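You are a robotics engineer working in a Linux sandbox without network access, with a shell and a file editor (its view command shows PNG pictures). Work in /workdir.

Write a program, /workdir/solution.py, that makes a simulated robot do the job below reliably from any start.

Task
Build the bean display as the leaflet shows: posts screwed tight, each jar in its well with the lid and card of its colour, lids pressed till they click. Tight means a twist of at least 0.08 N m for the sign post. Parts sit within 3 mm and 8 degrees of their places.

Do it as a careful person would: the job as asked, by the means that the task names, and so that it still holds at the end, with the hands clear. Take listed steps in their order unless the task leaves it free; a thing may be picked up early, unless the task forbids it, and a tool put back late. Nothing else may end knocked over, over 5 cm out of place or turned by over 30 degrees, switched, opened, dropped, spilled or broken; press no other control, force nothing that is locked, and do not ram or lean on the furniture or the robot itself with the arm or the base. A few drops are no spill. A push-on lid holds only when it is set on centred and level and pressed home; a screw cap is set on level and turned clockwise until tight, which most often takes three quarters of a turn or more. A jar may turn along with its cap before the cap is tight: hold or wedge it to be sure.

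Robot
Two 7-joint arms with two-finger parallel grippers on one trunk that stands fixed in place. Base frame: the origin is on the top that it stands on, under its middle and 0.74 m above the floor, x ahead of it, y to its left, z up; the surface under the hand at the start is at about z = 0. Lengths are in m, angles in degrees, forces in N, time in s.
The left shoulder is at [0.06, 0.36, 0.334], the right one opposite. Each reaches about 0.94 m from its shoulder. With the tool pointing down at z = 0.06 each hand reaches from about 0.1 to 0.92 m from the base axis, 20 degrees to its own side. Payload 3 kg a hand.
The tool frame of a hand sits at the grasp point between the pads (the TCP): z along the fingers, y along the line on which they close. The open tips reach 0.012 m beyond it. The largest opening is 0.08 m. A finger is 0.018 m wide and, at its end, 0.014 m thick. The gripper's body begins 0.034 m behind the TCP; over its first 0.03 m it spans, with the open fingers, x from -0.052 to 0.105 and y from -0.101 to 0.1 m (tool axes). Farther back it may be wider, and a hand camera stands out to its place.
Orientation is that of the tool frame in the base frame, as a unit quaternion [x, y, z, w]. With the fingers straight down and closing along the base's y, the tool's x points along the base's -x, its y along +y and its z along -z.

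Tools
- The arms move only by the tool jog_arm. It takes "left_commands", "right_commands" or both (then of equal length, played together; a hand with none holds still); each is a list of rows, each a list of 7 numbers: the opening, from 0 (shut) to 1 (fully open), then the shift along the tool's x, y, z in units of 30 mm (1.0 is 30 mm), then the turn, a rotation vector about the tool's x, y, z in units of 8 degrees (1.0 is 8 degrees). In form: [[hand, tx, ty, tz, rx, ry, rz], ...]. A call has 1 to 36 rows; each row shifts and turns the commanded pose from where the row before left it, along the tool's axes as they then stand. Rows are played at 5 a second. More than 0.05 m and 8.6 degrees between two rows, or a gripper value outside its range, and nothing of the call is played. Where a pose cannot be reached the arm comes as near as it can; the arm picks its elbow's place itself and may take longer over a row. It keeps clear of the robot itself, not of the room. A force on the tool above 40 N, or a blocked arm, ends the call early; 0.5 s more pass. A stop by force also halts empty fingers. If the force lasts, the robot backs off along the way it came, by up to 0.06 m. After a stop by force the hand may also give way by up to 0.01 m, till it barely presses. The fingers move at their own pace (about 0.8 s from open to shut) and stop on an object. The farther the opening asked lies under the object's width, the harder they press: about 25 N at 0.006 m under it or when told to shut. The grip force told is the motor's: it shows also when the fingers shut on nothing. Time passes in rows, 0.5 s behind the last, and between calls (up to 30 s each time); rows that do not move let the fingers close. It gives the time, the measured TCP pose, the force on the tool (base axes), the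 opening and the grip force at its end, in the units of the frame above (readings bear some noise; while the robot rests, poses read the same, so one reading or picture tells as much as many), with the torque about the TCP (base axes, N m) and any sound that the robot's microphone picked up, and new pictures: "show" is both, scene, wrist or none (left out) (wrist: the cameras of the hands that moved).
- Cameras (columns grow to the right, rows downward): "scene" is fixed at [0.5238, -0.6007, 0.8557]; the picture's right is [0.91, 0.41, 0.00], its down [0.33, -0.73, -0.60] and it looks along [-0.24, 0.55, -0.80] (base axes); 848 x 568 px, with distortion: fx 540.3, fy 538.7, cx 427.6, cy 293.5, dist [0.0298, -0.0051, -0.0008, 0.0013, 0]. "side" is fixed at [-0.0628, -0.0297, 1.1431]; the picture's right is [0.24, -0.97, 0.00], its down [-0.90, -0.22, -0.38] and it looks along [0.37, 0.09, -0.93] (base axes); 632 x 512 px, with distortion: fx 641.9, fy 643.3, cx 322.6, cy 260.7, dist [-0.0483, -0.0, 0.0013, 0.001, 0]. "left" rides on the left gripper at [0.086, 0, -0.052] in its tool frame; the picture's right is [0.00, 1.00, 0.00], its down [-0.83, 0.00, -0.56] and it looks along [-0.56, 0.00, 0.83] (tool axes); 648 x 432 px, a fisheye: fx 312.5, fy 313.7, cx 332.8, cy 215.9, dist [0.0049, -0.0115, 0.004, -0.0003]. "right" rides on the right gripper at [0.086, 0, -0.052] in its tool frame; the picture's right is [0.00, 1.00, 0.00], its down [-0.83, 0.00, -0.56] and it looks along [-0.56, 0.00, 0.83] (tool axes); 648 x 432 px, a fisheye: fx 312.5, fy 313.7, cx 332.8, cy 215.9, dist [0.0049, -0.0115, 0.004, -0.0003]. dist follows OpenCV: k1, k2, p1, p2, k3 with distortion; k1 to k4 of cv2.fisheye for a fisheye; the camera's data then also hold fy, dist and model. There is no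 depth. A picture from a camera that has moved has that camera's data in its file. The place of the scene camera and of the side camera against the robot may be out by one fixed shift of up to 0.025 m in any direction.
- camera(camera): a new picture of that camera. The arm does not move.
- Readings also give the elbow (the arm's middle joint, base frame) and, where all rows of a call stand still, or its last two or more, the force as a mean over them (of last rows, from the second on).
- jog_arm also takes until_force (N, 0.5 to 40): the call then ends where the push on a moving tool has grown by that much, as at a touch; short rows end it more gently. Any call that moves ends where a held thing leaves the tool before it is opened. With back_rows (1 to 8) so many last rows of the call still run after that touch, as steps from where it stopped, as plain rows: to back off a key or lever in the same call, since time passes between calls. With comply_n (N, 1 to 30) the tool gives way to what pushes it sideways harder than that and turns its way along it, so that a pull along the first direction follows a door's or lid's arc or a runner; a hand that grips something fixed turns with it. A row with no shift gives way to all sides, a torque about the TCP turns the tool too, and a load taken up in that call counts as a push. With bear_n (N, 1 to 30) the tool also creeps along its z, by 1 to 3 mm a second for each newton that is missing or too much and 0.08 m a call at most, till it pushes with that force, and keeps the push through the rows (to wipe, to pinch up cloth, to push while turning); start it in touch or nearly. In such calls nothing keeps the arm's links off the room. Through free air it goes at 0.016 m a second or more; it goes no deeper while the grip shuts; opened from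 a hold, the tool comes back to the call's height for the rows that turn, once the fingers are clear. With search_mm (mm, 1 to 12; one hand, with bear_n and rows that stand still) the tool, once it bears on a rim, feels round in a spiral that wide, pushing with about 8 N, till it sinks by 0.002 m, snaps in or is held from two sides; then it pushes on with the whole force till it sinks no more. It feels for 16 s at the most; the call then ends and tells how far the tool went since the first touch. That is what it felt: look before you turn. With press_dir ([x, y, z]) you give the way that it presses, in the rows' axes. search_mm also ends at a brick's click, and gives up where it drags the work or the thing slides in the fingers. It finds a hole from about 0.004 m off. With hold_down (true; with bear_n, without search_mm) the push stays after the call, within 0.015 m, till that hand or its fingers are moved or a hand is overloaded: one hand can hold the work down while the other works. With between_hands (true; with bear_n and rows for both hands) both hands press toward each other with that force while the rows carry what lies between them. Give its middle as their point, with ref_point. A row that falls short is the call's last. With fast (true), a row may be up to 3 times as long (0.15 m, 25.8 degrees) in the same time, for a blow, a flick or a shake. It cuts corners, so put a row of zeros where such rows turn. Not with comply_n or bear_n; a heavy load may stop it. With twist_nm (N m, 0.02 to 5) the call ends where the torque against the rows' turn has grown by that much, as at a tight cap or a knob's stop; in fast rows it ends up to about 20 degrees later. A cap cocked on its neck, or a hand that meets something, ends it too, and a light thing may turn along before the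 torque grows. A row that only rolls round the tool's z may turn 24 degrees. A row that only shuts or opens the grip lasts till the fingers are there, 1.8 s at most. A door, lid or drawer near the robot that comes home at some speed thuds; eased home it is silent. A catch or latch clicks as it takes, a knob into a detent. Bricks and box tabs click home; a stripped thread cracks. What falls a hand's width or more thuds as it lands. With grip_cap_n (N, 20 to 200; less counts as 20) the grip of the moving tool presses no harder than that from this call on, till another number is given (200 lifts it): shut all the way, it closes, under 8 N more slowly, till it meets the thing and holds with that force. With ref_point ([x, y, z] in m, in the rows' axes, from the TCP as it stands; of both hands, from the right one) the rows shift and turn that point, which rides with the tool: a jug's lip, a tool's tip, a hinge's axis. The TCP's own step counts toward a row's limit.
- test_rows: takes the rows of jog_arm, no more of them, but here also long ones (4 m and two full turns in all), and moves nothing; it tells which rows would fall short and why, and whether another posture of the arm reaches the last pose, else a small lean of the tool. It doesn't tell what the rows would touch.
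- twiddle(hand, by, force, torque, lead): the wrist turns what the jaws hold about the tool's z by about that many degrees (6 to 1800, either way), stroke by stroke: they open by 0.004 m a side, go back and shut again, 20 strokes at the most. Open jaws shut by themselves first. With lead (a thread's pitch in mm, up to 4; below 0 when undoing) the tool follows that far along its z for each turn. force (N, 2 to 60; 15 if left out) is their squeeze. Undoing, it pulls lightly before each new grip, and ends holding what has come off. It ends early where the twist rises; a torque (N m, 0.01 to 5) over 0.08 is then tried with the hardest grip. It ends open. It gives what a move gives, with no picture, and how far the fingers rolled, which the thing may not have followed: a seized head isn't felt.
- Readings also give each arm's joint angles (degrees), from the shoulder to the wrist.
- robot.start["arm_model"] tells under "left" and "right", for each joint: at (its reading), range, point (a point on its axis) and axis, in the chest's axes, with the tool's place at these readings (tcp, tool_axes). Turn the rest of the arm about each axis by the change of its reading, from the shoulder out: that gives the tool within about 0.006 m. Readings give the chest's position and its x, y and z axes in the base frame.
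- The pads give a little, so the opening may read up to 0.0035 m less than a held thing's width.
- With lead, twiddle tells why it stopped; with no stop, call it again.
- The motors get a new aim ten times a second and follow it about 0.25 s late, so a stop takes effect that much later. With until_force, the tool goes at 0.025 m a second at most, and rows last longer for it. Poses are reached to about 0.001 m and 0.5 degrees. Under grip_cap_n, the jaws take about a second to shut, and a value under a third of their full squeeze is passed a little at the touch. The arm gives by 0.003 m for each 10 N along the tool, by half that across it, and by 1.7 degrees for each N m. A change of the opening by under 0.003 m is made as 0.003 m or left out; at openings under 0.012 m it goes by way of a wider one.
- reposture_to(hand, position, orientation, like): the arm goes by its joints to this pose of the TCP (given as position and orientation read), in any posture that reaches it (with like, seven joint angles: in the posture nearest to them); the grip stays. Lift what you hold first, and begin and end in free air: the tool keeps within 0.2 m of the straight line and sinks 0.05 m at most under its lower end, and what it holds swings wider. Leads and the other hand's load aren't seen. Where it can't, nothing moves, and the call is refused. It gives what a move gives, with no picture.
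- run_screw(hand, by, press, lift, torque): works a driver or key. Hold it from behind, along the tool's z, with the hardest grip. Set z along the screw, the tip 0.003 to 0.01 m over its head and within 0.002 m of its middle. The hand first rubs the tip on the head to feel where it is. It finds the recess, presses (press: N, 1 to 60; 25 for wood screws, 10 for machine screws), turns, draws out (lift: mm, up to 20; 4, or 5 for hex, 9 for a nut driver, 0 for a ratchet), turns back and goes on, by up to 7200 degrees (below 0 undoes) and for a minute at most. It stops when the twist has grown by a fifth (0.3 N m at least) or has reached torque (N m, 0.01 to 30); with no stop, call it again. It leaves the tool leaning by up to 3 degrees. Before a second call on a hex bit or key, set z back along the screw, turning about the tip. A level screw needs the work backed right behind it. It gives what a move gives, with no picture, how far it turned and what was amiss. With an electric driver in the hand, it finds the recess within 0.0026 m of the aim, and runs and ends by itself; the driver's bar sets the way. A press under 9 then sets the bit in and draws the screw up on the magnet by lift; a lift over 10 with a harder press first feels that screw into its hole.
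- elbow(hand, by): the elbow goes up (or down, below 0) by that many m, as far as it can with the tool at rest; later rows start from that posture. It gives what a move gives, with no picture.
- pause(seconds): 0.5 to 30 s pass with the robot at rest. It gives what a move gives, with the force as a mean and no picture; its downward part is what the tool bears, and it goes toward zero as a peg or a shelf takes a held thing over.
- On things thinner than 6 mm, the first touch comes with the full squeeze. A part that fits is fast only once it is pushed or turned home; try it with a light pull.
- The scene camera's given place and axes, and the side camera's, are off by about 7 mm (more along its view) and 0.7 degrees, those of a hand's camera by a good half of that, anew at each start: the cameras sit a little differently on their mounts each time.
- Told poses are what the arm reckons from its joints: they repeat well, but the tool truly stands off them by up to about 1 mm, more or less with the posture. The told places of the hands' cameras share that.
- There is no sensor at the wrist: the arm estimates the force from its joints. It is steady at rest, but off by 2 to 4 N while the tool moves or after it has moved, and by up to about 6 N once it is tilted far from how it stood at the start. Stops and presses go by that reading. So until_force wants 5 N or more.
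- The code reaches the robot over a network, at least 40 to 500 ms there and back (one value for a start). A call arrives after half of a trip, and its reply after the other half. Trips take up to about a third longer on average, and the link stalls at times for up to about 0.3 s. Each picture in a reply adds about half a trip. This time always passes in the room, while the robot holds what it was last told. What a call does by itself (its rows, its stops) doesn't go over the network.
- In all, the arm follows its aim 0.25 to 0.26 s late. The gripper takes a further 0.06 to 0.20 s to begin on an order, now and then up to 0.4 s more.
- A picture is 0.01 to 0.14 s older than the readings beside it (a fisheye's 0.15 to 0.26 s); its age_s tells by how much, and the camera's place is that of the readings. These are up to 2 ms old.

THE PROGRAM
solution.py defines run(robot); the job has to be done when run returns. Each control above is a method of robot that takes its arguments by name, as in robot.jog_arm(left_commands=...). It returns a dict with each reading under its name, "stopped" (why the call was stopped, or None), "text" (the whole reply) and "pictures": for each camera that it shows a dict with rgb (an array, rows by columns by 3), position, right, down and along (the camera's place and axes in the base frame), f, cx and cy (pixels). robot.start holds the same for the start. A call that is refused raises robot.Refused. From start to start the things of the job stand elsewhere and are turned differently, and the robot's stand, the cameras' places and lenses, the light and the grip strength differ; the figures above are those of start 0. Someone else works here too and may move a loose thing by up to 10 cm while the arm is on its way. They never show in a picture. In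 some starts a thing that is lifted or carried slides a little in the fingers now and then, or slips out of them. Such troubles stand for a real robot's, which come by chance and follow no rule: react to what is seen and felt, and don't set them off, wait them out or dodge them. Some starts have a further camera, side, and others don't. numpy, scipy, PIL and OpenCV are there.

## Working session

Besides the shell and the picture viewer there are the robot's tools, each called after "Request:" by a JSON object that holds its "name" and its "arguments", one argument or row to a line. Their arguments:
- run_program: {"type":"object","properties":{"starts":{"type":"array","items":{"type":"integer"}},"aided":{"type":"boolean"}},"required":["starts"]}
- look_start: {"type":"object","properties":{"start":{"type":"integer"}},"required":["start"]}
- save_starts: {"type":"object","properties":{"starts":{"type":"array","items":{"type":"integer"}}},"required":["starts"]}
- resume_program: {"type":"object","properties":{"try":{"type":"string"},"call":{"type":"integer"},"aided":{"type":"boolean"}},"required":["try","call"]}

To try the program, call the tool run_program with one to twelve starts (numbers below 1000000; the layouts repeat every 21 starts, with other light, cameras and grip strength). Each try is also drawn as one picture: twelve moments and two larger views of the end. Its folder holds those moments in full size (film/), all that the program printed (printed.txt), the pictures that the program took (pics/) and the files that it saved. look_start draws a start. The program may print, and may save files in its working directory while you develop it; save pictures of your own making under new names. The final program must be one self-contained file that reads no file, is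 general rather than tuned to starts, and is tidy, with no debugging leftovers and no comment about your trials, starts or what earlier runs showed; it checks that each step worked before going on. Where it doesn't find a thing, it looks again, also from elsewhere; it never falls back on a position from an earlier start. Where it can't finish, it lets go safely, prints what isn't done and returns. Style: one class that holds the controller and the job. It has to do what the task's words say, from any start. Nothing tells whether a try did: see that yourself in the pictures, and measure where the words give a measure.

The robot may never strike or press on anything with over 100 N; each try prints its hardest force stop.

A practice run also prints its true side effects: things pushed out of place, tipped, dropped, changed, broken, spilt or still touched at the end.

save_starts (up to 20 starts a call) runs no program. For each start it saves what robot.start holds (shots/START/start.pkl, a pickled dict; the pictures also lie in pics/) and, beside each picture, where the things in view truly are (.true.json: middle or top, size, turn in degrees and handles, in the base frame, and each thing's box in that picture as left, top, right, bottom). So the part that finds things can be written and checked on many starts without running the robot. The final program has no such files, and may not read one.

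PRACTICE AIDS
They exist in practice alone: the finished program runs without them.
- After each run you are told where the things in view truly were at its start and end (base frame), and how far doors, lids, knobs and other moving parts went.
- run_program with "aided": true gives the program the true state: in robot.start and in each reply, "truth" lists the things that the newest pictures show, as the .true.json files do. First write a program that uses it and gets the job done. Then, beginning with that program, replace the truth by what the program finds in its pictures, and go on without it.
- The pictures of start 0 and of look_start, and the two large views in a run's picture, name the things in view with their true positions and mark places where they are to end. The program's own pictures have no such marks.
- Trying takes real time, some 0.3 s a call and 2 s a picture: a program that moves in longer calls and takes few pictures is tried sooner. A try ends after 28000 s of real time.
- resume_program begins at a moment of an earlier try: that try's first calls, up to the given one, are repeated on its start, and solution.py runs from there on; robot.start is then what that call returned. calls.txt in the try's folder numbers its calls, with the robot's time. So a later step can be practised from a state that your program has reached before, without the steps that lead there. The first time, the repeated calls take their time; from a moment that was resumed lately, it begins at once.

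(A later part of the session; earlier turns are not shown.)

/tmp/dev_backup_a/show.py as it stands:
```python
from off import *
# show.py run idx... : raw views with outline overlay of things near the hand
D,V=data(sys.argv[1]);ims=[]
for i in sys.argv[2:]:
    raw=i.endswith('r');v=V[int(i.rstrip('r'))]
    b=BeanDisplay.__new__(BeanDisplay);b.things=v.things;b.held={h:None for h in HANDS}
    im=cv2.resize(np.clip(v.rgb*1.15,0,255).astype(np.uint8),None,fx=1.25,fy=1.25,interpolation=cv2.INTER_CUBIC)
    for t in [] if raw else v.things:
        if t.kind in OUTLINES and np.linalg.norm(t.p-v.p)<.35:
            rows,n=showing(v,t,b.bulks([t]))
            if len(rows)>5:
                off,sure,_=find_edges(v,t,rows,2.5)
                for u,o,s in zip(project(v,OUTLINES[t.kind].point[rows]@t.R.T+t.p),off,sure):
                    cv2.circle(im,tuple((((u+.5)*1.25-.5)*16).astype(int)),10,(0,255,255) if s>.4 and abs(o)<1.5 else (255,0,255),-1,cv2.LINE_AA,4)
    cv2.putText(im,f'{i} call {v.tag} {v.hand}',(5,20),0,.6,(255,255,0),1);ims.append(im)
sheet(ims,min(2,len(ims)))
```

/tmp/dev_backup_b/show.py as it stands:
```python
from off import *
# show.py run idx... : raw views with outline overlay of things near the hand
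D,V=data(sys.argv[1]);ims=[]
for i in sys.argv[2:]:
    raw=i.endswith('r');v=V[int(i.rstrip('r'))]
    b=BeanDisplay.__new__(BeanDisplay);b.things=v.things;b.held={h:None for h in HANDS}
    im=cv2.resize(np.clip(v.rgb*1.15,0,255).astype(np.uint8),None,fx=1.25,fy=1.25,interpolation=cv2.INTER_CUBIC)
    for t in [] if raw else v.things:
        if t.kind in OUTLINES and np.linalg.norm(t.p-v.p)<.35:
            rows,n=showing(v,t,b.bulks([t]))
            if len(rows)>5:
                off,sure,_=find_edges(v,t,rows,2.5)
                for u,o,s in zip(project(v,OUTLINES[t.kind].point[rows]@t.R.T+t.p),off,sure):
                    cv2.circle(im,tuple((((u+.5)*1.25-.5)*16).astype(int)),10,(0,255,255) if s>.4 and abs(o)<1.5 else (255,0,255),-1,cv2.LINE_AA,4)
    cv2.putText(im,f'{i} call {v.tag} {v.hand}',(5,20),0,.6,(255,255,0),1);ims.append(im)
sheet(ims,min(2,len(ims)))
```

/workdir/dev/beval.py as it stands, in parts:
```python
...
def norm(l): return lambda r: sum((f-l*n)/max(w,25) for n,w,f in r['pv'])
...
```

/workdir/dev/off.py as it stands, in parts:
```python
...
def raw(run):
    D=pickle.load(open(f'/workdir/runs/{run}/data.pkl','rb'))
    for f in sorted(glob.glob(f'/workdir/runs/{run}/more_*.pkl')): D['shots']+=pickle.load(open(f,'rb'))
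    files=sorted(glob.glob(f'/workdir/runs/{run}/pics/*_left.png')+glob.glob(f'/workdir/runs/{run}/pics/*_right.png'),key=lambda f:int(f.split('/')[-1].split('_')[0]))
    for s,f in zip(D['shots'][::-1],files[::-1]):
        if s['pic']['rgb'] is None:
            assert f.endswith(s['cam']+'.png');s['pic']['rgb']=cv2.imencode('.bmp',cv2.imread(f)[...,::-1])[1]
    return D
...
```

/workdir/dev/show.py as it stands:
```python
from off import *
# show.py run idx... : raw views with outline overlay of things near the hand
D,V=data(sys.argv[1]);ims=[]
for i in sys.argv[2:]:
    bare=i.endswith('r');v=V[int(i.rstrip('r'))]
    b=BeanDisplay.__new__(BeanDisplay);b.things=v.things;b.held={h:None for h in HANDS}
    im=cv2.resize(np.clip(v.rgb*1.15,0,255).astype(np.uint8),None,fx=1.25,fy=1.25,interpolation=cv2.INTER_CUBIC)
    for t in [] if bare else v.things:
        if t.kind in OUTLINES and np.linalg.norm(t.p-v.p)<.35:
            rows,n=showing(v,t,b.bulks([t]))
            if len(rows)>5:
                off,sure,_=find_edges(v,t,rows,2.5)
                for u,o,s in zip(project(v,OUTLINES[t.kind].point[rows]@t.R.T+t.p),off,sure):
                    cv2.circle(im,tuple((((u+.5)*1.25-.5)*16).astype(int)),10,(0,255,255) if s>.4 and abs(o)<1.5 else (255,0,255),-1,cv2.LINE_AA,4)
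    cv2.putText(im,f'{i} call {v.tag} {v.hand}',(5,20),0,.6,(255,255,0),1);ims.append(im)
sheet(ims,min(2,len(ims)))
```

Request:
{"name": "run_program", "arguments": {
  "starts": [54,55,56,57,58,59,60,61,62,63],
  "aided": true
}}

```text
start 54: the program ran to its end; ended at 535 s after 163 calls; force stops 0; side effects: none; picture: runs/032_start54/film.png
truly, at the start (base frame, m): house blend jar middle [0.457, 0.09, 0.031], turned 124.0 degrees; house blend card middle [0.35, -0.543, 0.028], turned -63.0 degrees; highland coffee jar middle [0.456, -0.114, 0.031], turned 12.0 degrees; highland coffee card middle [0.314, -0.472, 0.028], turned -63.0 degrees; filter coffee jar middle [0.449, -0.031, 0.031], turned 24.0 degrees; filter coffee card middle [0.4, -0.518, 0.028], turned -63.0 degrees; valley coffee jar middle [0.142, 0.233, 0.031], turned 55.0 degrees; valley coffee card middle [0.364, -0.447, 0.028], turned -63.0 degrees; brass finial middle [0.078, 0.048, 0.013], turned 120.0 degrees; brass finial middle [0.119, -0.145, 0.013], turned -122.0 degrees; header sign middle [0.375, -0.192, 0.023], turned -90.0 degrees; jar lid middle [0.23, -0.498, 0.008], turned 72.0 degrees; jar lid middle [0.127, -0.212, 0.008], turned 47.0 degrees; jar lid middle [0.222, -0.415, 0.008], turned -14.0 degrees; jar lid middle [0.445, -0.233, 0.008], turned -41.0 degrees; sign post middle [0.32, 0.148, 0.09], turned -105.0 degrees
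truly, at the end (base frame, m): house blend jar middle [0.457, 0.09, 0.031], turned 124.0 degrees; house blend card middle [0.35, -0.543, 0.028], turned -63.0 degrees; highland coffee jar middle [0.456, -0.114, 0.031], turned 12.0 degrees; highland coffee card middle [0.314, -0.472, 0.028], turned -63.0 degrees; filter coffee jar middle [0.449, -0.031, 0.031], turned 24.0 degrees; filter coffee card middle [0.4, -0.518, 0.028], turned -63.0 degrees; valley coffee jar middle [0.142, 0.233, 0.031], turned 55.0 degrees; valley coffee card middle [0.364, -0.447, 0.028], turned -63.0 degrees; brass finial middle [0.078, 0.048, 0.013], turned 120.0 degrees; brass finial middle [0.119, -0.145, 0.013], turned -122.0 degrees; header sign middle [0.375, -0.192, 0.023], turned -90.0 degrees; jar lid middle [0.23, -0.498, 0.008], turned 72.0 degrees; jar lid middle [0.127, -0.212, 0.008], turned 47.0 degrees; jar lid middle [0.222, -0.415, 0.008], turned -14.0 degrees; jar lid middle [0.445, -0.233, 0.008], turned -41.0 degrees; sign post middle [0.302, 0.158, 0.089], turned -105.0 degrees
RuntimeError: a post was lost
40 pics; 163 calls; cpu 227 clock 535.0 MB 212

start 55: the program ran to its end; ended at 1515 s after 613 calls; force stops 0; side effects: none; picture: runs/032_start55/film.png
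truly, at the start (base frame, m): house blend jar middle [0.509, 0.276, 0.031], turned -98.0 degrees; house blend card middle [0.31, -0.359, 0.028], turned -90.0 degrees; highland coffee jar middle [0.089, -0.038, 0.031], turned 169.0 degrees; highland coffee card middle [0.31, -0.279, 0.028], turned -90.0 degrees; filter coffee jar middle [0.319, 0.236, 0.031], turned -143.0 degrees; filter coffee card middle [0.366, -0.359, 0.028], turned -90.0 degrees; valley coffee jar middle [0.066, 0.187, 0.031], turned -122.0 degrees; valley coffee card middle [0.366, -0.279, 0.028], turned -90.0 degrees; brass finial middle [0.485, 0.022, 0.013], turned 95.0 degrees; brass finial middle [0.206, 0.257, 0.013], turned 137.0 degrees; header sign middle [0.387, -0.034, 0.023], turned -91.0 degrees; jar lid middle [0.491, -0.339, 0.008], turned -136.0 degrees; jar lid middle [0.451, -0.082, 0.008], turned -129.0 degrees; jar lid middle [0.217, -0.303, 0.008], turned -55.0 degrees; jar lid middle [0.277, -0.502, 0.008], turned -155.0 degrees; sign post middle [0.41, 0.268, 0.09], turned -81.0 degrees
truly, at the end (base frame, m): house blend jar middle [0.259, 0.107, 0.045], turned -162.0 degrees; house blend card middle [0.207, 0.108, 0.037], turned 89.0 degrees; highland coffee jar middle [0.257, 0.022, 0.045], turned -161.0 degrees; highland coffee card middle [0.206, 0.023, 0.037], turned -91.0 degrees; filter coffee jar middle [0.256, -0.061, 0.045], turned -158.0 degrees; filter coffee card middle [0.204, -0.06, 0.037], turned -91.0 degrees; valley coffee jar middle [0.256, -0.145, 0.045], turned -4.0 degrees; valley coffee card middle [0.204, -0.144, 0.037], turned -91.0 degrees; brass finial middle [0.295, -0.184, 0.181], turned 19.0 degrees; brass finial middle [0.299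, 0.146, 0.181], turned 47.0 degrees; header sign middle [0.297, -0.019, 0.146], turned -91.0 degrees; jar lid middle [0.259, 0.107, 0.074], turned -2.0 degrees; jar lid middle [0.257, 0.022, 0.074], turned -99.0 degrees; jar lid middle [0.256, -0.061, 0.074], turned -25.0 degrees; jar lid middle [0.256, -0.145, 0.074], turned -51.0 degrees; sign post middle [0.294, -0.184, 0.1], turned -130.0 degrees
143 pics; 613 calls; cpu 195 clock 1515.3 MB 233

start 56: the program ran to its end; ended at 962 s after 370 calls; force stops 0; side effects: none; picture: runs/032_start56/film.png
truly, at the start (base frame, m): house blend jar middle [0.459, 0.263, 0.031], turned 85.0 degrees; house blend card middle [0.26, -0.5, 0.028], turned -87.0 degrees; highland coffee jar middle [0.168, 0.101, 0.031], turned -90.0 degrees; highland coffee card middle [0.255, -0.42, 0.028], turned -87.0 degrees; filter coffee jar middle [0.298, 0.077, 0.031], turned 69.0 degrees; filter coffee card middle [0.315, -0.497, 0.028], turned -87.0 degrees; valley coffee jar middle [0.11, 0.178, 0.031], turned -22.0 degrees; valley coffee card middle [0.311, -0.417, 0.028], turned -87.0 degrees; brass finial middle [0.323, 0.238, 0.013], turned -107.0 degrees; brass finial middle [0.463, -0.085, 0.013], turned -127.0 degrees; header sign middle [0.379, -0.091, 0.023], turned -89.0 degrees; jar lid middle [0.454, -0.263, 0.008], turned -14.0 degrees; jar lid middle [0.442, -0.166, 0.008], turned 104.0 degrees; jar lid middle [0.137, -0.584, 0.008], turned 71.0 degrees; jar lid middle [0.395, -0.437, 0.008], turned -135.0 degrees; sign post middle [0.453, 0.071, 0.09], turned -83.0 degrees
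truly, at the end (base frame, m): house blend jar middle [0.265, -0.028, 0.045], turned 43.0 degrees; house blend card middle [0.26, -0.5, 0.028], turned -87.0 degrees; highland coffee jar middle [0.269, -0.11, 0.045], turned -90.0 degrees; highland coffee card middle [0.255, -0.42, 0.028], turned -87.0 degrees; filter coffee jar middle [0.334, 0.065, 0.026], turned 45.0 degrees; filter coffee card middle [0.315, -0.497, 0.028], turned -87.0 degrees; valley coffee jar middle [0.275, -0.279, 0.045], turned 71.0 degrees; valley coffee card middle [0.311, -0.417, 0.028], turned -87.0 degrees; brass finial middle [0.323, 0.238, 0.013], turned -107.0 degrees; brass finial middle [0.463, -0.085, 0.013], turned -127.0 degrees; header sign middle [0.4, -0.093, 0.009], turned -88.0 degrees; jar lid middle [0.491, -0.261, 0.008], turned -3.0 degrees; jar lid middle [0.472, -0.165, 0.008], turned 103.0 degrees; jar lid middle [0.137, -0.584, 0.008], turned 71.0 degrees; jar lid middle [0.395, -0.437, 0.008], turned -135.0 degrees; sign post middle [0.318, -0.315, 0.1], turned -117.0 degrees
RuntimeError: a jar was lost
88 pics; 369 calls; cpu 114 clock 962.2 MB 212

start 57: the program ran to its end; ended at 1564 s after 613 calls; force stops 0; side effects: none; picture: runs/032_start57/film.png
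truly, at the start (base frame, m): house blend jar middle [0.072, 0.206, 0.031], turned 126.0 degrees; house blend card middle [0.315, -0.192, 0.028], turned -93.0 degrees; highland coffee jar middle [0.198, 0.549, 0.031], turned -61.0 degrees; highland coffee card middle [0.32, -0.112, 0.028], turned -93.0 degrees; filter coffee jar middle [0.311, 0.567, 0.031], turned -155.0 degrees; filter coffee card middle [0.371, -0.195, 0.028], turned -93.0 degrees; valley coffee jar middle [0.291, 0.432, 0.031], turned 19.0 degrees; valley coffee card middle [0.376, -0.115, 0.028], turned -93.0 degrees; brass finial middle [0.525, 0.46, 0.013], turned -102.0 degrees; brass finial middle [0.476, 0.084, 0.013], turned -21.0 degrees; header sign middle [0.349, 0.128, 0.023], turned -91.0 degrees; jar lid middle [0.164, -0.163, 0.008], turned -153.0 degrees; jar lid middle [0.462, 0.21, 0.008], turned 119.0 degrees; jar lid middle [0.251, -0.235, 0.008], turned 7.0 degrees; jar lid middle [0.452, -0.108, 0.008], turned -111.0 degrees; sign post middle [0.421, 0.407, 0.09], turned -58.0 degrees
truly, at the end (base frame, m): house blend jar middle [0.26, 0.257, 0.045], turned 52.0 degrees; house blend card middle [0.208, 0.256, 0.037], turned 90.0 degrees; highland coffee jar middle [0.26, 0.172, 0.045], turned -135.0 degrees; highland coffee card middle [0.208, 0.172, 0.037], turned -90.0 degrees; filter coffee jar middle [0.26, 0.088, 0.045], turned 115.0 degrees; filter coffee card middle [0.208, 0.088, 0.037], turned -90.0 degrees; valley coffee jar middle [0.26, 0.004, 0.045], turned 169.0 degrees; valley coffee card middle [0.208, 0.005, 0.037], turned -90.0 degrees; brass finial middle [0.3, -0.035, 0.181], turned 107.0 degrees; brass finial middle [0.299, 0.296, 0.181],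 turned 42.0 degrees; header sign middle [0.299, 0.131, 0.146], turned -90.0 degrees; jar lid middle [0.26, 0.257, 0.074], turned 57.0 degrees; jar lid middle [0.26, 0.172, 0.074], turned 134.0 degrees; jar lid middle [0.26, 0.088, 0.074], turned -23.0 degrees; jar lid middle [0.26, 0.004, 0.074], turned -6.0 degrees; sign post middle [0.299, -0.035, 0.1], turned -111.0 degrees
142 pics; 608 calls; cpu 220 clock 1563.8 MB 212

start 58: the program ran to its end; ended at 1488 s after 624 calls; force stops 0; side effects: none; picture: runs/032_start58/film.png
truly, at the start (base frame, m): house blend jar middle [0.17, 0.256, 0.031], turned -122.0 degrees; house blend card middle [0.351, -0.505, 0.028], turned -89.0 degrees; highland coffee jar middle [0.093, -0.111, 0.031], turned -126.0 degrees; highland coffee card middle [0.349, -0.425, 0.028], turned -89.0 degrees; filter coffee jar middle [0.218, 0.086, 0.031], turned -147.0 degrees; filter coffee card middle [0.407, -0.504, 0.028], turned -89.0 degrees; valley coffee jar middle [0.087, 0.053, 0.031], turned 84.0 degrees; valley coffee card middle [0.405, -0.424, 0.028], turned -89.0 degrees; brass finial middle [0.396, -0.18, 0.013], turned -76.0 degrees; brass finial middle [0.455, -0.107, 0.013], turned -56.0 degrees; header sign middle [0.358, -0.17, 0.023], turned -90.0 degrees; jar lid middle [0.242, -0.558, 0.008], turned -174.0 degrees; jar lid middle [0.412, -0.332, 0.008], turned -86.0 degrees; jar lid middle [0.251, -0.428, 0.008], turned -15.0 degrees; jar lid middle [0.382, -0.622, 0.008], turned -175.0 degrees; sign post middle [0.43, 0.057, 0.09], turned -96.0 degrees
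truly, at the end (base frame, m): house blend jar middle [0.266, -0.028, 0.045], turned -149.0 degrees; house blend card middle [0.215, -0.03, 0.037], turned -87.0 degrees; highland coffee jar middle [0.27, -0.112, 0.045], turned -45.0 degrees; highland coffee card middle [0.218, -0.113, 0.037], turned 93.0 degrees; filter coffee jar middle [0.272, -0.196, 0.045], turned -174.0 degrees; filter coffee card middle [0.222, -0.198, 0.037], turned 93.0 degrees; valley coffee jar middle [0.277, -0.279, 0.045], turned 176.0 degrees; valley coffee card middle [0.226, -0.281, 0.037], turned -87.0 degrees; brass finial middle [0.319, -0.316, 0.181], turned -14.0 degrees; brass finial middle [0.303, 0.014, 0.181], turned 37.0 degrees; header sign middle [0.311, -0.152, 0.146], turned -87.0 degrees; jar lid middle [0.266, -0.028, 0.074], turned 57.0 degrees; jar lid middle [0.27, -0.112, 0.074], turned -70.0 degrees; jar lid middle [0.272, -0.196, 0.074], turned 47.0 degrees; jar lid middle [0.277, -0.279, 0.074], turned -83.0 degrees; sign post middle [0.319, -0.316, 0.1], turned -112.0 degrees
141 pics; 624 calls; cpu 262 clock 1488.1 MB 212

start 59: the program ran to its end; ended at 1520 s after 598 calls; force stops 0; side effects: none; picture: runs/032_start59/film.png
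truly, at the start (base frame, m): house blend jar middle [0.286, 0.271, 0.031], turned 128.0 degrees; house blend card middle [0.261, -0.351, 0.028], turned -88.0 degrees; highland coffee jar middle [0.542, 0.294, 0.031], turned 151.0 degrees; highland coffee card middle [0.259, -0.271, 0.028], turned -88.0 degrees; filter coffee jar middle [0.131, 0.071, 0.031], turned -125.0 degrees; filter coffee card middle [0.317, -0.349, 0.028], turned -88.0 degrees; valley coffee jar middle [0.195, 0.23, 0.031], turned 57.0 degrees; valley coffee card middle [0.315, -0.269, 0.028], turned -88.0 degrees; brass finial middle [0.447, 0.065, 0.013], turned -65.0 degrees; brass finial middle [0.274, 0.424, 0.013], turned 25.0 degrees; header sign middle [0.367, -0.01, 0.023], turned -86.0 degrees; jar lid middle [0.458, -0.378, 0.008], turned 6.0 degrees; jar lid middle [0.441, 0.155, 0.008], turned 93.0 degrees; jar lid middle [0.166, -0.264, 0.008], turned 33.0 degrees; jar lid middle [0.448, -0.215, 0.008], turned 2.0 degrees; sign post middle [0.412, 0.322, 0.09], turned -87.0 degrees
truly, at the end (base frame, m): house blend jar middle [0.259, 0.107, 0.045], turned 129.0 degrees; house blend card middle [0.208, 0.107, 0.037], turned 90.0 degrees; highland coffee jar middle [0.258, 0.023, 0.045], turned 106.0 degrees; highland coffee card middle [0.208, 0.023, 0.037], turned 90.0 degrees; filter coffee jar middle [0.259, -0.06, 0.045], turned -140.0 degrees; filter coffee card middle [0.208, -0.062, 0.037], turned -90.0 degrees; valley coffee jar middle [0.258, -0.145, 0.045], turned 119.0 degrees; valley coffee card middle [0.207, -0.145, 0.037], turned 90.0 degrees; brass finial middle [0.298, -0.184, 0.181], turned -6.0 degrees; brass finial middle [0.299, 0.145, 0.181],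 turned -5.0 degrees; header sign middle [0.298, -0.019, 0.146], turned -90.0 degrees; jar lid middle [0.259, 0.107, 0.074], turned 110.0 degrees; jar lid middle [0.258, 0.023, 0.074], turned 93.0 degrees; jar lid middle [0.259, -0.06, 0.074], turned 108.0 degrees; jar lid middle [0.258, -0.145, 0.074], turned 105.0 degrees; sign post middle [0.299, -0.185, 0.1], turned -137.0 degrees
143 pics; 598 calls; cpu 275 clock 1519.9 MB 246

start 60: the program ran to its end; ended at 1488 s after 613 calls; force stops 0; side effects: none; picture: runs/032_start60/film.png
truly, at the start (base frame, m): house blend jar middle [0.14, 0.176, 0.031], turned -15.0 degrees; house blend card middle [0.328, -0.454, 0.028], turned -92.0 degrees; highland coffee jar middle [0.493, 0.327, 0.031], turned 127.0 degrees; highland coffee card middle [0.33, -0.374, 0.028], turned -92.0 degrees; filter coffee jar middle [0.451, 0.116, 0.031], turned -112.0 degrees; filter coffee card middle [0.384, -0.455, 0.028], turned -92.0 degrees; valley coffee jar middle [0.242, 0.32, 0.031], turned -136.0 degrees; valley coffee card middle [0.386, -0.375, 0.028], turned -92.0 degrees; brass finial middle [0.402, -0.168, 0.013], turned -47.0 degrees; brass finial middle [0.514, 0.182, 0.013], turned 161.0 degrees; header sign middle [0.358, -0.07, 0.023], turned -90.0 degrees; jar lid middle [0.468, -0.492, 0.008], turned 121.0 degrees; jar lid middle [0.459, -0.086, 0.008], turned 61.0 degrees; jar lid middle [0.094, -0.081, 0.008], turned 164.0 degrees; jar lid middle [0.415, -0.234, 0.008], turned 84.0 degrees; sign post middle [0.277, 0.234, 0.09], turned -56.0 degrees
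truly, at the end (base frame, m): house blend jar middle [0.261, 0.054, 0.045], turned -50.0 degrees; house blend card middle [0.21, 0.055, 0.037], turned -90.0 degrees; highland coffee jar middle [0.261, -0.029, 0.045], turned 67.0 degrees; highland coffee card middle [0.209, -0.028, 0.037], turned -90.0 degrees; filter coffee jar middle [0.26, -0.114, 0.045], turned -126.0 degrees; filter coffee card middle [0.208, -0.113, 0.037], turned 90.0 degrees; valley coffee jar middle [0.26, -0.197, 0.045], turned -46.0 degrees; valley coffee card middle [0.208, -0.197, 0.037], turned -90.0 degrees; brass finial middle [0.301, 0.094, 0.181], turned -2.0 degrees; brass finial middle [0.299, -0.237, 0.181], turned 145.0 degrees; header sign middle [0.3, -0.072, 0.146], turned -90.0 degrees; jar lid middle [0.261, 0.054, 0.074], turned -74.0 degrees; jar lid middle [0.261, -0.029, 0.074], turned 91.0 degrees; jar lid middle [0.26, -0.114, 0.074], turned -137.0 degrees; jar lid middle [0.26, -0.197, 0.074], turned -157.0 degrees; sign post middle [0.3, 0.094, 0.1], turned -74.0 degrees
144 pics; 613 calls; cpu 190 clock 1488.2 MB 230

start 61: the program ran to its end; ended at 1516 s after 595 calls; force stops 0; side effects: none; picture: runs/032_start61/film.png
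truly, at the start (base frame, m): house blend jar middle [0.455, 0.442, 0.031], turned -170.0 degrees; house blend card middle [0.323, -0.331, 0.028], turned -85.0 degrees; highland coffee jar middle [0.435, 0.076, 0.031], turned -96.0 degrees; highland coffee card middle [0.317, -0.252, 0.028], turned -85.0 degrees; filter coffee jar middle [0.282, 0.457, 0.031], turned 78.0 degrees; filter coffee card middle [0.379, -0.327, 0.028], turned -85.0 degrees; valley coffee jar middle [0.257, 0.329, 0.031], turned -68.0 degrees; valley coffee card middle [0.372, -0.247, 0.028], turned -85.0 degrees; brass finial middle [0.377, 0.384, 0.013], turned -11.0 degrees; brass finial middle [0.15, 0.215, 0.013], turned -34.0 degrees; header sign middle [0.351, 0.048, 0.023], turned -90.0 degrees; jar lid middle [0.113, -0.226, 0.008], turned 41.0 degrees; jar lid middle [0.427, -0.001, 0.008], turned 78.0 degrees; jar lid middle [0.465, -0.236, 0.008], turned -109.0 degrees; jar lid middle [0.474, -0.105, 0.008], turned -102.0 degrees; sign post middle [0.444, 0.356, 0.09], turned -87.0 degrees
truly, at the end (base frame, m): house blend jar middle [0.259, 0.155, 0.045], turned 114.0 degrees; house blend card middle [0.208, 0.156, 0.037], turned 90.0 degrees; highland coffee jar middle [0.259, 0.071, 0.045], turned -110.0 degrees; highland coffee card middle [0.207, 0.073, 0.037], turned -90.0 degrees; filter coffee jar middle [0.259, -0.012, 0.045], turned 48.0 degrees; filter coffee card middle [0.207, -0.012, 0.037], turned 90.0 degrees; valley coffee jar middle [0.259, -0.095, 0.045], turned -143.0 degrees; valley coffee card middle [0.207, -0.095, 0.037], turned 90.0 degrees; brass finial middle [0.298, -0.135, 0.181], turned -72.0 degrees; brass finial middle [0.299, 0.194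, 0.181], turned -49.0 degrees; header sign middle [0.298, 0.029, 0.146], turned -90.0 degrees; jar lid middle [0.259, 0.155, 0.074], turned -109.0 degrees; jar lid middle [0.259, 0.071, 0.074], turned 64.0 degrees; jar lid middle [0.259, -0.012, 0.074], turned -139.0 degrees; jar lid middle [0.259, -0.095, 0.074], turned 78.0 degrees; sign post middle [0.298, -0.135, 0.1], turned -141.0 degrees
140 pics; 595 calls; cpu 216 clock 1515.8 MB 212

start 62: the program ran to its end; ended at 1455 s after 587 calls; force stops 1, the hardest at 48 N; side effects: none; picture: runs/032_start62/film.png
truly, at the start (base frame, m): house blend jar middle [0.113, 0.159, 0.031], turned 83.0 degrees; house blend card middle [0.25, -0.345, 0.028], turned -96.0 degrees; highland coffee jar middle [0.306, 0.513, 0.031], turned -30.0 degrees; highland coffee card middle [0.258, -0.265, 0.028], turned -96.0 degrees; filter coffee jar middle [0.183, 0.292, 0.031], turned -20.0 degrees; filter coffee card middle [0.306, -0.35, 0.028], turned -96.0 degrees; valley coffee jar middle [0.263, 0.42, 0.031], turned 37.0 degrees; valley coffee card middle [0.314, -0.271, 0.028], turned -96.0 degrees; brass finial middle [0.405, 0.183, 0.013], turned -33.0 degrees; brass finial middle [0.427, -0.077, 0.013], turned -3.0 degrees; header sign middle [0.358, 0.03, 0.023], turned -90.0 degrees; jar lid middle [0.035, -0.202, 0.008], turned 139.0 degrees; jar lid middle [0.433, 0.089, 0.008], turned -132.0 degrees; jar lid middle [0.564, -0.309, 0.008], turned 176.0 degrees; jar lid middle [0.397, -0.234, 0.008], turned 130.0 degrees; sign post middle [0.377, 0.334, 0.09], turned -111.0 degrees
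truly, at the end (base frame, m): house blend jar middle [0.26, 0.154, 0.045], turned 97.0 degrees; house blend card middle [0.209, 0.155, 0.037], turned 90.0 degrees; highland coffee jar middle [0.26, 0.071, 0.045], turned -120.0 degrees; highland coffee card middle [0.209, 0.071, 0.037], turned 90.0 degrees; filter coffee jar middle [0.259, -0.014, 0.045], turned 85.0 degrees; filter coffee card middle [0.209, -0.012, 0.037], turned 90.0 degrees; valley coffee jar middle [0.26, -0.096, 0.045], turned -157.0 degrees; valley coffee card middle [0.208, -0.097, 0.037], turned 90.0 degrees; brass finial middle [0.3, 0.194, 0.181], turned -78.0 degrees; brass finial middle [0.299, -0.136, 0.181], turned 57.0 degrees; header sign middle [0.299, 0.029, 0.146], turned -90.0 degrees; jar lid middle [0.26, 0.154, 0.074], turned 4.0 degrees; jar lid middle [0.26, 0.071, 0.074], turned -117.0 degrees; jar lid middle [0.259, -0.014, 0.074], turned -124.0 degrees; jar lid middle [0.26, -0.096, 0.074], turned 176.0 degrees; sign post middle [0.299, -0.136, 0.1], turned -134.0 degrees
142 pics; 587 calls; cpu 234 clock 1454.5 MB 228

start 63: the program ran to its end; ended at 1464 s after 613 calls; force stops 0; side effects: none; picture: runs/032_start63/film.png
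truly, at the start (base frame, m): house blend jar middle [0.485, 0.402, 0.031], turned -29.0 degrees; house blend card middle [0.324, -0.301, 0.028], turned -81.0 degrees; highland coffee jar middle [0.268, 0.289, 0.031], turned -107.0 degrees; highland coffee card middle [0.312, -0.222, 0.028], turned -81.0 degrees; filter coffee jar middle [0.125, 0.231, 0.031], turned 135.0 degrees; filter coffee card middle [0.379, -0.293, 0.028], turned -81.0 degrees; valley coffee jar middle [0.26, 0.372, 0.031], turned 139.0 degrees; valley coffee card middle [0.367, -0.214, 0.028], turned -81.0 degrees; brass finial middle [0.446, -0.16, 0.013], turned 174.0 degrees; brass finial middle [0.038, 0.186, 0.013], turned 157.0 degrees; header sign middle [0.368, 0.029, 0.023], turned -93.0 degrees; jar lid middle [0.185, -0.341, 0.008], turned 98.0 degrees; jar lid middle [0.552, 0.317, 0.008], turned 25.0 degrees; jar lid middle [0.505, -0.338, 0.008], turned -21.0 degrees; jar lid middle [0.448, -0.092, 0.008], turned -93.0 degrees; sign post middle [0.381, 0.325, 0.09], turned -82.0 degrees
truly, at the end (base frame, m): house blend jar middle [0.258, 0.155, 0.045], turned -90.0 degrees; house blend card middle [0.206, 0.156, 0.037], turned -90.0 degrees; highland coffee jar middle [0.257, 0.073, 0.045], turned -122.0 degrees; highland coffee card middle [0.206, 0.072, 0.037], turned -90.0 degrees; filter coffee jar middle [0.256, -0.012, 0.045], turned -80.0 degrees; filter coffee card middle [0.207, -0.011, 0.037], turned -90.0 degrees; valley coffee jar middle [0.258, -0.097, 0.045], turned -160.0 degrees; valley coffee card middle [0.207, -0.096, 0.037], turned -90.0 degrees; brass finial middle [0.298, -0.135, 0.181], turned -112.0 degrees; brass finial middle [0.297, 0.195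, 0.181], turned 142.0 degrees; header sign middle [0.297, 0.031, 0.146], turned -90.0 degrees; jar lid middle [0.258, 0.155, 0.074], turned -52.0 degrees; jar lid middle [0.257, 0.073, 0.074], turned -20.0 degrees; jar lid middle [0.256, -0.012, 0.074], turned 41.0 degrees; jar lid middle [0.258, -0.097, 0.074], turned 102.0 degrees; sign post middle [0.297, 0.195, 0.1], turned -71.0 degrees
142 pics; 613 calls; cpu 161 clock 1464.0 MB 213
```

```bash
cd /workdir; tail -n +23 runs/032_start54/log.txt | grep -v "^  File\|^    [a-z~]" | cut -c1-170 | awk '!/confirms/ || c++<14'; echo ======; tail -n +23 runs/032_start56/log.txt | grep -v "^  File\|^    [a-z~]\|confirms\|clock" | cut -c1-170
```

```text
   [68] DRAG base [18.8 24.7  0. ] [-2.3 -4.7 -2.5]
      #20 refind_base base m0.98 c0.94 d[-0.9  0.6  0. ] r[0.   0.   0.45]
   REFIND BASE [-7.5 -7.9 -0. ] 2.423342077435044
-- ckpt 72 == post [321.3 148.7  18. ] -> [304.   13.3  28. ] right pitch 0 grip [  0.   0. 136.] cost 0.9 t=172 cpu=55
      #21 confirms post m0.91 c1.00 d[0.  0.7 0. ] r[0. 0. 0.]
   [82] jog_arm right stopped in row 10 (right hand): the held thing left the tool [321.8 149.  207. ] [ 0.1 -1.  -0.5]
   STOW
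   RELOCATE post
      #23 confirms post m0.21 c0.66 d[-0.4  0.2  0. ] r[0. 0. 0.]
      #23 confirms post m0.04 c2.00 d[-1.2  2.5  0. ] r[0. 0. 0.]
      #23 confirms post m0.00 c0.00 d[0. 0. 0.] r[0. 0. 0.]
      #23 confirms post m0.38 c1.38 d[-4.3  2.6  0. ] r[0. 0. 0.]
      #24 confirms post m0.09 c1.66 d[-0.4  0.2  0. ] r[0. 0. 0.]
      #24 confirms post m0.04 c2.08 d[-1.1  2.5  0. ] r[0. 0. 0.]
      #24 confirms post m0.00 c0.00 d[0. 0. 0.] r[0. 0. 0.]
      #24 confirms post m0.23 c2.38 d[-3.4  2.2  0. ] r[0. 0. 0.]
      #25 confirms post m0.06 c2.40 d[-1.9  0.9  0. ] r[0. 0. 0.]
      #25 confirms post m0.04 c2.43 d[-0.6  2.5  0. ] r[0. 0. 0.]
      #25 confirms post m0.23 c0.24 d[ 3.1 -2.8  0. ] r[0. 0. 0.]
      #25 confirms post m0.20 c3.38 d[-3.5  2.1  0. ] r[0. 0. 0.]
      #27 confirms post m0.07 c2.64 d[-3.1  1.5  0. ] r[0. 0. 0.]
Traceback (most recent call last):
RuntimeError: a post was lost
======
   [65] DRAG base [18.4 24.7  0. ] [-3.  -2.2 -0.3]
      #20 refind_base base m0.97 c0.98 d[-0.6  1.   0. ] r[0.   0.   0.51]
   REFIND BASE [-7.  -7.7 -0. ] 2.459213825601459
-- ckpt 69 == post [459.9  11.2  18. ] -> [304.1  13.8  28. ] left pitch 0 grip [  0.   0. 136.] cost 0.8 t=164 cpu=50
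      #23 take_aim v2 m0.77 c1.56 d[-0.4  1.   1.2] r0.1 lean0.2
   [85] jog_arm left stopped in row 9 (left hand): FORCE [303.9  13.1 166.6] [-0.6 -0.1  1.2]
   [85] lower True off [-0.4  0.2  4.2] F [-0.6 -0.1  1.2] w 0.0078
      #25 seen_in v2 m0.76 c1.53 d[ 0.6 -0.6  0.1] r0.1 lean0.1
   [90] twiddle left the twist at the wrist rose to the torque asked for [304.3  13.6 162.3] [-1.2  0.5  0.5]
   [91] twiddle left the twist at the wrist rose to the torque asked for [304.4  13.7 162.1] [ 0.2 -0.4  1.7]
      #27 finish v2 m0.95 c2.00 d[ 0.2 -0.   1. ] r0.1 lean0.1
-- ckpt 97 == post [453.1  70.8  18. ] -> [ 318.4 -316.4   28. ] left pitch 0 grip [  0.   0. 136.] cost 0.8 t=300 cpu=56
      #30 take_aim v2 m0.93 c1.53 d[-0.1 -0.5  0.9] r0.1 lean0.2 TRUE[-0.5  0.4 -1.2] t0
   [115] jog_arm left stopped in row 10 (left hand): FORCE [ 319.1 -315.9  166.6] [ 1.4 -1.2  2.3]
   [115] lower True off [ 0.7 -0.3  4.2] F [ 1.4 -1.2  2.3] w 0.0078
      #32 seen_in v2 m0.91 c1.51 d[-0.3  0.1 -0.1] r0.4 lean0.3 TRUE[-0.5  0.3 -1.2] t0
   [122] twiddle left the twist at the wrist rose to the torque asked for [ 318.4 -315.1  162.3] [0.8 0.5 0.5]
   [123] twiddle left the twist at the wrist rose to the torque asked for [ 318.5 -315.1  161.9] [0.5 0.7 1.4]
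      #34 finish v2 m0.83 c2.00 d[ 0.2 -0.1  1. ] r0.1 lean0.1 TRUE[-0.8  0.2 -1. ] t0
-- ckpt 129 == yellow jar [110.6 177.4   0. ] -> [ 277.  -277.9   14. ] right pitch 30 grip [ 0.  0. 43.] cost 5.9 t=459 cpu=65
   [149] REFUSED reposture_to it found no way there; nothing moved right [-30.24 -12.34  91.68 140.15  13.57  70.74  -7.1 ] [ 0.23 -0.04  0.18] from [ 19.3 -35.2   0.3  9
      #38 take_aim v2 m0.95 c1.50 d[ 0.3 -0.4 -0.7] r0.0 lean0.2 TRUE[ 0.  -0.6  0.6] t0
   [160] jog_arm right stopped in row 13 (right hand): FORCE [ 275.4 -277.9   58.1] [-1.2 -0.2 -0.2]
   [160] lower True off [-0.4 -0.3 -0.4] F [-1.2 -0.2 -0.2] w 0.0503
      #40 seen_in v2 m0.99 c1.39 d[ 0.1 -0.1 -0.1] r0.0 lean0.2 TRUE[-0.7 -0.6  0.5] t0
      #42 finish v2 m0.92 c1.00 d[ 0.3 -0.4 -0.3] r0.2 lean0.2 TRUE[-1.4 -0.7  0.3] t0
-- ckpt 166 == green jar [169.2 100.2   0. ] -> [ 268.9 -110.    14. ] right pitch 0 grip [ 0.  0. 43.] cost 1.7 t=538 cpu=72
   [177] jog_arm right stopped in row 11 (right hand): the held thing left the tool [167.8  99.5 105.6] [-0.8 -0.7 -0.3]
   STOW
   RELOCATE green jar
   FOUND [ 18.9  -2.6 -63.1] lean 0.0 0.0
   CARRY_OUT FAILED
-- ckpt 211 == green jar [187.   97.1   0. ] -> [ 268.9 -110.    14. ] right pitch 15 grip [-0. -0. 43.] cost 1.5 t=631 cpu=80
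   TRAVEL FAILED left (True,) [   2.  -35.   75.  155. -119.  -12. -194.] from [ 19. -35.   0.  95.   1.  85.  -0.] mate [ 49.  -1.   0. 160.   7.  36.  10.]
      #53 take_aim v2 m0.96 c2.00 d[  1.    0.7 -28.6] r1.1 lean1.0 TRUE[-0.1 -0.1  0.6] t1
      #55 take_aim v2 m0.91 c2.00 d[0.  0.  0.1] r0.1 lean0.1 TRUE[-0.2  0.5  0.7] t0
   [236] lower True off [ 0.6  0.4 -0.7] F [-0.3 -1.   0.3] w 0.0445
      #57 seen_in v2 m0.97 c2.00 d[-0.1 -0.  -0.2] r0.1 lean0.0 TRUE[-0.5 -0.2  0.9] t0
      #59 finish v2 m0.98 c1.89 d[ 0.4 -0.1 -0.7] r0.6 lean0.6 TRUE[-0.5  0.5  0.7] t0
-- ckpt 242 == red jar [459.1 263.5   0. ] -> [265.5 -26.4  14. ] left pitch 0 grip [ 0.  0. 43.] cost 1.5 t=701 cpu=96
      #62 track_base base m0.65 c0.22 d[ 0.2 -0.2  0. ] r[ 0.    0.   -0.03]
      #62 take_aim v2 m0.93 c1.70 d[ 0.6 -0.1 -0.5] r0.4 lean0.3 TRUE[-0.7 -0.6  0.8] t0
   [265] lower True off [ 0.6 -0.6 -0.7] F [-0.4  2.1  5. ] w 0.0503
      #64 track_base base m0.69 c0.16 d[-0.3 -0.2  0. ] r[0.   0.   0.08]
      #64 seen_in v2 m0.97 c1.56 d[-0.2  0.3  0.7] r0.4 lean0.1 TRUE[-1.3 -0.1  0. ] t0
      #66 finish v2 m0.96 c2.00 d[ 0.4 -0.3 -0.3] r0.8 lean0.8 TRUE[-1.  -1.1  0.3] t0
-- ckpt 271 == blue jar [298.6  77.1   0. ] -> [ 273.  -194.4   14. ] left pitch 0 grip [ 0.  0. 43.] cost 1.0 t=758 cpu=100
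   [282] jog_arm left stopped in row 11 (left hand): the held thing left the tool [298.9  77.9 111.8] [-1.2  0.8  0.1]
   STOW
   RELOCATE blue jar
Traceback (most recent call last):
RuntimeError: a jar was lost
```

```bash
cd /workdir && cat > dev/ev.sh <<'E'
#!/bin/bash
# notable events of runs
for d in "$@"; do echo "## $d"; awk '/== /{split($0,a,"== ");split(a[2],b," \\[");cur=b[1]} /STOW|RELOCATE|FOUND|FAILED|FALSE|NOT SEEN|REFUSED|SHORT|REFIND|lower False|press_home False|Error|heard (thud|crack|knock)|above 40|blocked|exceeded/{print cur":"substr($0,1,130)} /(take_aim|seen_in|finish) v/{s=$0;sub(/.* d\[/,"",s);sub(/\].*/,"",s);split(s,v," ");if(v[1]^2+v[2]^2+v[3]^2>12)print cur":"substr($0,6,120)}' runs/$d/log.txt | uniq; done
E
chmod +x dev/ev.sh; dev/ev.sh 032_start{55,57,58,59,60,61,62,63}
```

```text
## 032_start55
red jar:   RELOCATE red jar
red jar:   FOUND [ 70.8 -59.    0. ] lean 0.0 0.0
red jar:   CARRY_OUT FAILED
yellow lid:   TRAVEL FAILED left (True,) [ 42. -22.  39. 165. -60.  11. 100.] from [ 20. -20.   0.  70.   0.  85.  -0.] mate [ 12.  -6.  44. 
## 032_start57
post: #25 finish v2 m0.88 c2.00 d[0.1 0.4 4. ] r0.3 lean0.3
green jar:   TRAVEL FAILED right (True,) [ 36. -14.  46. 156. -18.  17.  59.] from [ 19. -20.   1.  70.   0.  85.  -0.] mate [ 35.   0.   5.
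green jar:   TRAVEL FAILED right (True,) [  69.   -5.    6.  150. -104.   10. -170.] from [ 19. -20.   1.  70.   0.  85.  -0.] mate [ 35.   
blue jar:   TRAVEL FAILED right (True,) [  10.  -42.   68.  159. -119.  -17. -194.] from [ 39. -20.   0.  70.   0.  85.  -0.] mate [ 46.   
green card:   TRAVEL FAILED left (True,) [ 75.  22.  56. 157. -38.  93.  86.] from [ 19. -35.   0.  95.   0.  85.  -0.] mate [ 74.  19.  -0. 
green card:   [421] REFUSED reposture_to it found no way there; nothing moved left [ 81.28 -44.85  30.92 115.43 -14.17 121.71 -85.39] [-0.04 
green card:   [421] REFUSED reposture_to it found no way there; nothing moved left [ 65.89 -38.78  24.01  96.01  -9.39 123.56 -62.94] [0.02 0
green card:   [422] REFUSED reposture_to it found no way there; nothing moved left [ 65.89 -38.78  24.01  96.01  -9.39 123.56 -62.94] [0.02 0
green card:   TRAVEL FAILED left (True,) [ 84.  15.  55. 163. -58.  88. -79.] from [ 57. -36.  21.  86.  -7. 124. -52.] mate [ 74.  19.  -0. 
finial:   [552] REFUSED reposture_to it found no way there; nothing moved left [ 11.16 -65.94   3.89 128.36   2.76  98.74 -17.4 ] [0.25 0
finial:   [553] REFUSED reposture_to it found no way there; nothing moved left [ 11.16 -65.94   3.89 128.36   2.76  98.74 -17.4 ] [0.25 0
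## 032_start58
:   REFIND BASE [-6.4 -8.1 -0. ] 2.6961828052647276
yellow card: #98 finish v2 m0.83 c1.97 d[-1.5  0.7 -3.1] r2.0 lean2.0 TRUE[ 1.5 -0.7  3.1] t3
finial:   [613] SHORT left by [-0.   0.4  3. ] [-0.08  0.1   0.02] at [ 318.2 -316.6  184.7] q [ 67.8  33.6   0.9  97.1   7.7  35.4 -24.8
finial:   [615] SHORT left by [0.1 0.4 3. ] [-0.08  0.1   0.02] at [ 318.3 -316.6  184.7] q [ 67.8  33.6   0.9  97.1   7.7  35.4 -24.8] |
## 032_start59
yellow jar:   RELOCATE yellow jar
yellow jar:   FOUND [-6.8 79.6  0. ] lean 0.0 0.0
yellow jar:   CARRY_OUT FAILED
blue card:   TRAVEL FAILED right (True,) [ 75. -16.  59. 156. -16.  73.  89.] from [ 20. -35.   0.  95.   0.  85.   0.] mate [  18.   19.   
yellow card:   TRAVEL FAILED right (True,) [ 85.  15.  51. 160. -62.  88. -82.] from [ 19. -35.   0.  95.   1.  85.  -0.] mate [ 63.  16.  11.
## 032_start60
yellow jar:   TRAVEL FAILED left (True,) [  49.   -7.   34.  165.  -37.   62. -138.] from [ 19. -35.   1.  95.   1.  85.  -0.] mate [58. 50. 
red lid:   NOT SEEN IN [ 3.1 -5.2  4.4]
red card:   TRAVEL FAILED left (True,) [ 77.  16.  55. 161. -54.  90.  78.] from [ 20. -35.   0.  95.   0.  85.   0.] mate [ 67.   8.  10. 
## 032_start61
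blue lid:   TRAVEL FAILED right (True,) [ 63.   1.  60. 163. -59.  83.  65.] from [ -0. -35.   0.  95.   0.  85.   0.] mate [  54.    4.   
blue card:   TRAVEL FAILED right (True,) [ 70.  -6.  58. 149. -26.  75.  93.] from [ 20. -35.  -0.  95.   0.  85.   0.] mate [  15.   19.   
blue card:   TRAVEL FAILED right (True,) [124.  32.  34. 155. -67. 110. -33.] from [ 20. -35.  -0.  95.   0.  85.   0.] mate [  15.   19.   
## 032_start62
green card: #100 seen_in v2 m0.75 c1.48 d[-0.1  3.1  5.6] r10.5 lean16.3 TRUE[-0.7  0.1 -1.1] t16
green card:   NOT SEEN IN [ 0.2 -0.6 14.6]
yellow card:   TRAVEL FAILED right (True,) [ 69. -22.  57. 167. -20.  61.  84.] from [ 19. -35.   0.  95.   0.  85.   0.] mate [ 60.  11.  15.
blue card:   TRAVEL FAILED right (True,) [ 78.  17.  50. 156. -58.  91.  74.] from [ 19. -35.   0.  95.   0.  85.  -0.] mate [  16.   18.   
## 032_start63
blue jar:   STOW
blue jar:   RELOCATE blue jar
blue jar:   FOUND [ -3.9   0.5 -50. ] lean 0.0 0.0
blue jar:   CARRY_OUT FAILED
```

```bash
cd /workdir/dev && cat > t.py <<'E'
from off import *
D=raw('032_start56');last={}
for i,s in enumerate(D['shots']):
    for u in s['truth']:
        k=u['name']
        if k.endswith(('jar','sign')):
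            c=np.array(u['centre'])
            if k not in last or np.linalg.norm(c-last[k])>.004:
                if i>34: print(i,s['tag'],s['cam'],k,(c*1000).round(),u['tilt'])
                last[k]=c
print([ (i,s['tag']) for i,s in enumerate(D['shots'])][42:56])
D=raw('032_start54')
for s in D['shots'][22:25]: print([u for u in s['truth'] if 'post' in u['name']])
E
python3 t.py; python3 show.py 032_start54 22r 23r 24r 25r
```

```text
37 157 left valley coffee jar [ 277. -279.   87.] 0
39 161 left valley coffee jar [ 275. -279.   45.] 0
44 182 left highland coffee jar [186.  98.  31.] 0
52 228 left highland coffee jar [ 270. -110.   59.] 1
54 233 left highland coffee jar [ 269. -110.   88.] 0
56 237 left highland coffee jar [ 269. -110.   45.] 0
61 262 right house blend jar [265. -27.  87.] 0
63 266 right house blend jar [265. -27.  45.] 0
68 284 left filter coffee jar [334.  65.  26.] 90
68 284 left header sign [400. -93.   9.] 90
[(42, '166'), (43, '173'), (44, '182'), (45, '187'), (46, '192'), (47, '197'), (48, '201'), (49, '205'), (50, '211'), (51, '215'), (52, '228'), (53, '229'), (54, '233'), (55, '234')]
[{'name': 'sign post', 'centre': [0.302, 0.158, 0.089], 'size': [0.018, 0.018, 0.163], 'yaw': -105.0, 'tilt': 16, 'foot_top_z': [0.008, 0.171]}]
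[{'name': 'sign post', 'centre': [0.302, 0.158, 0.089], 'size': [0.018, 0.018, 0.163], 'yaw': -105.0, 'tilt': 16, 'foot_top_z': [0.008, 0.171]}]
[{'name': 'sign post', 'centre': [0.302, 0.158, 0.089], 'size': [0.018, 0.018, 0.163], 'yaw': -105.0, 'tilt': 16, 'foot_top_z': [0.008, 0.171]}]
```

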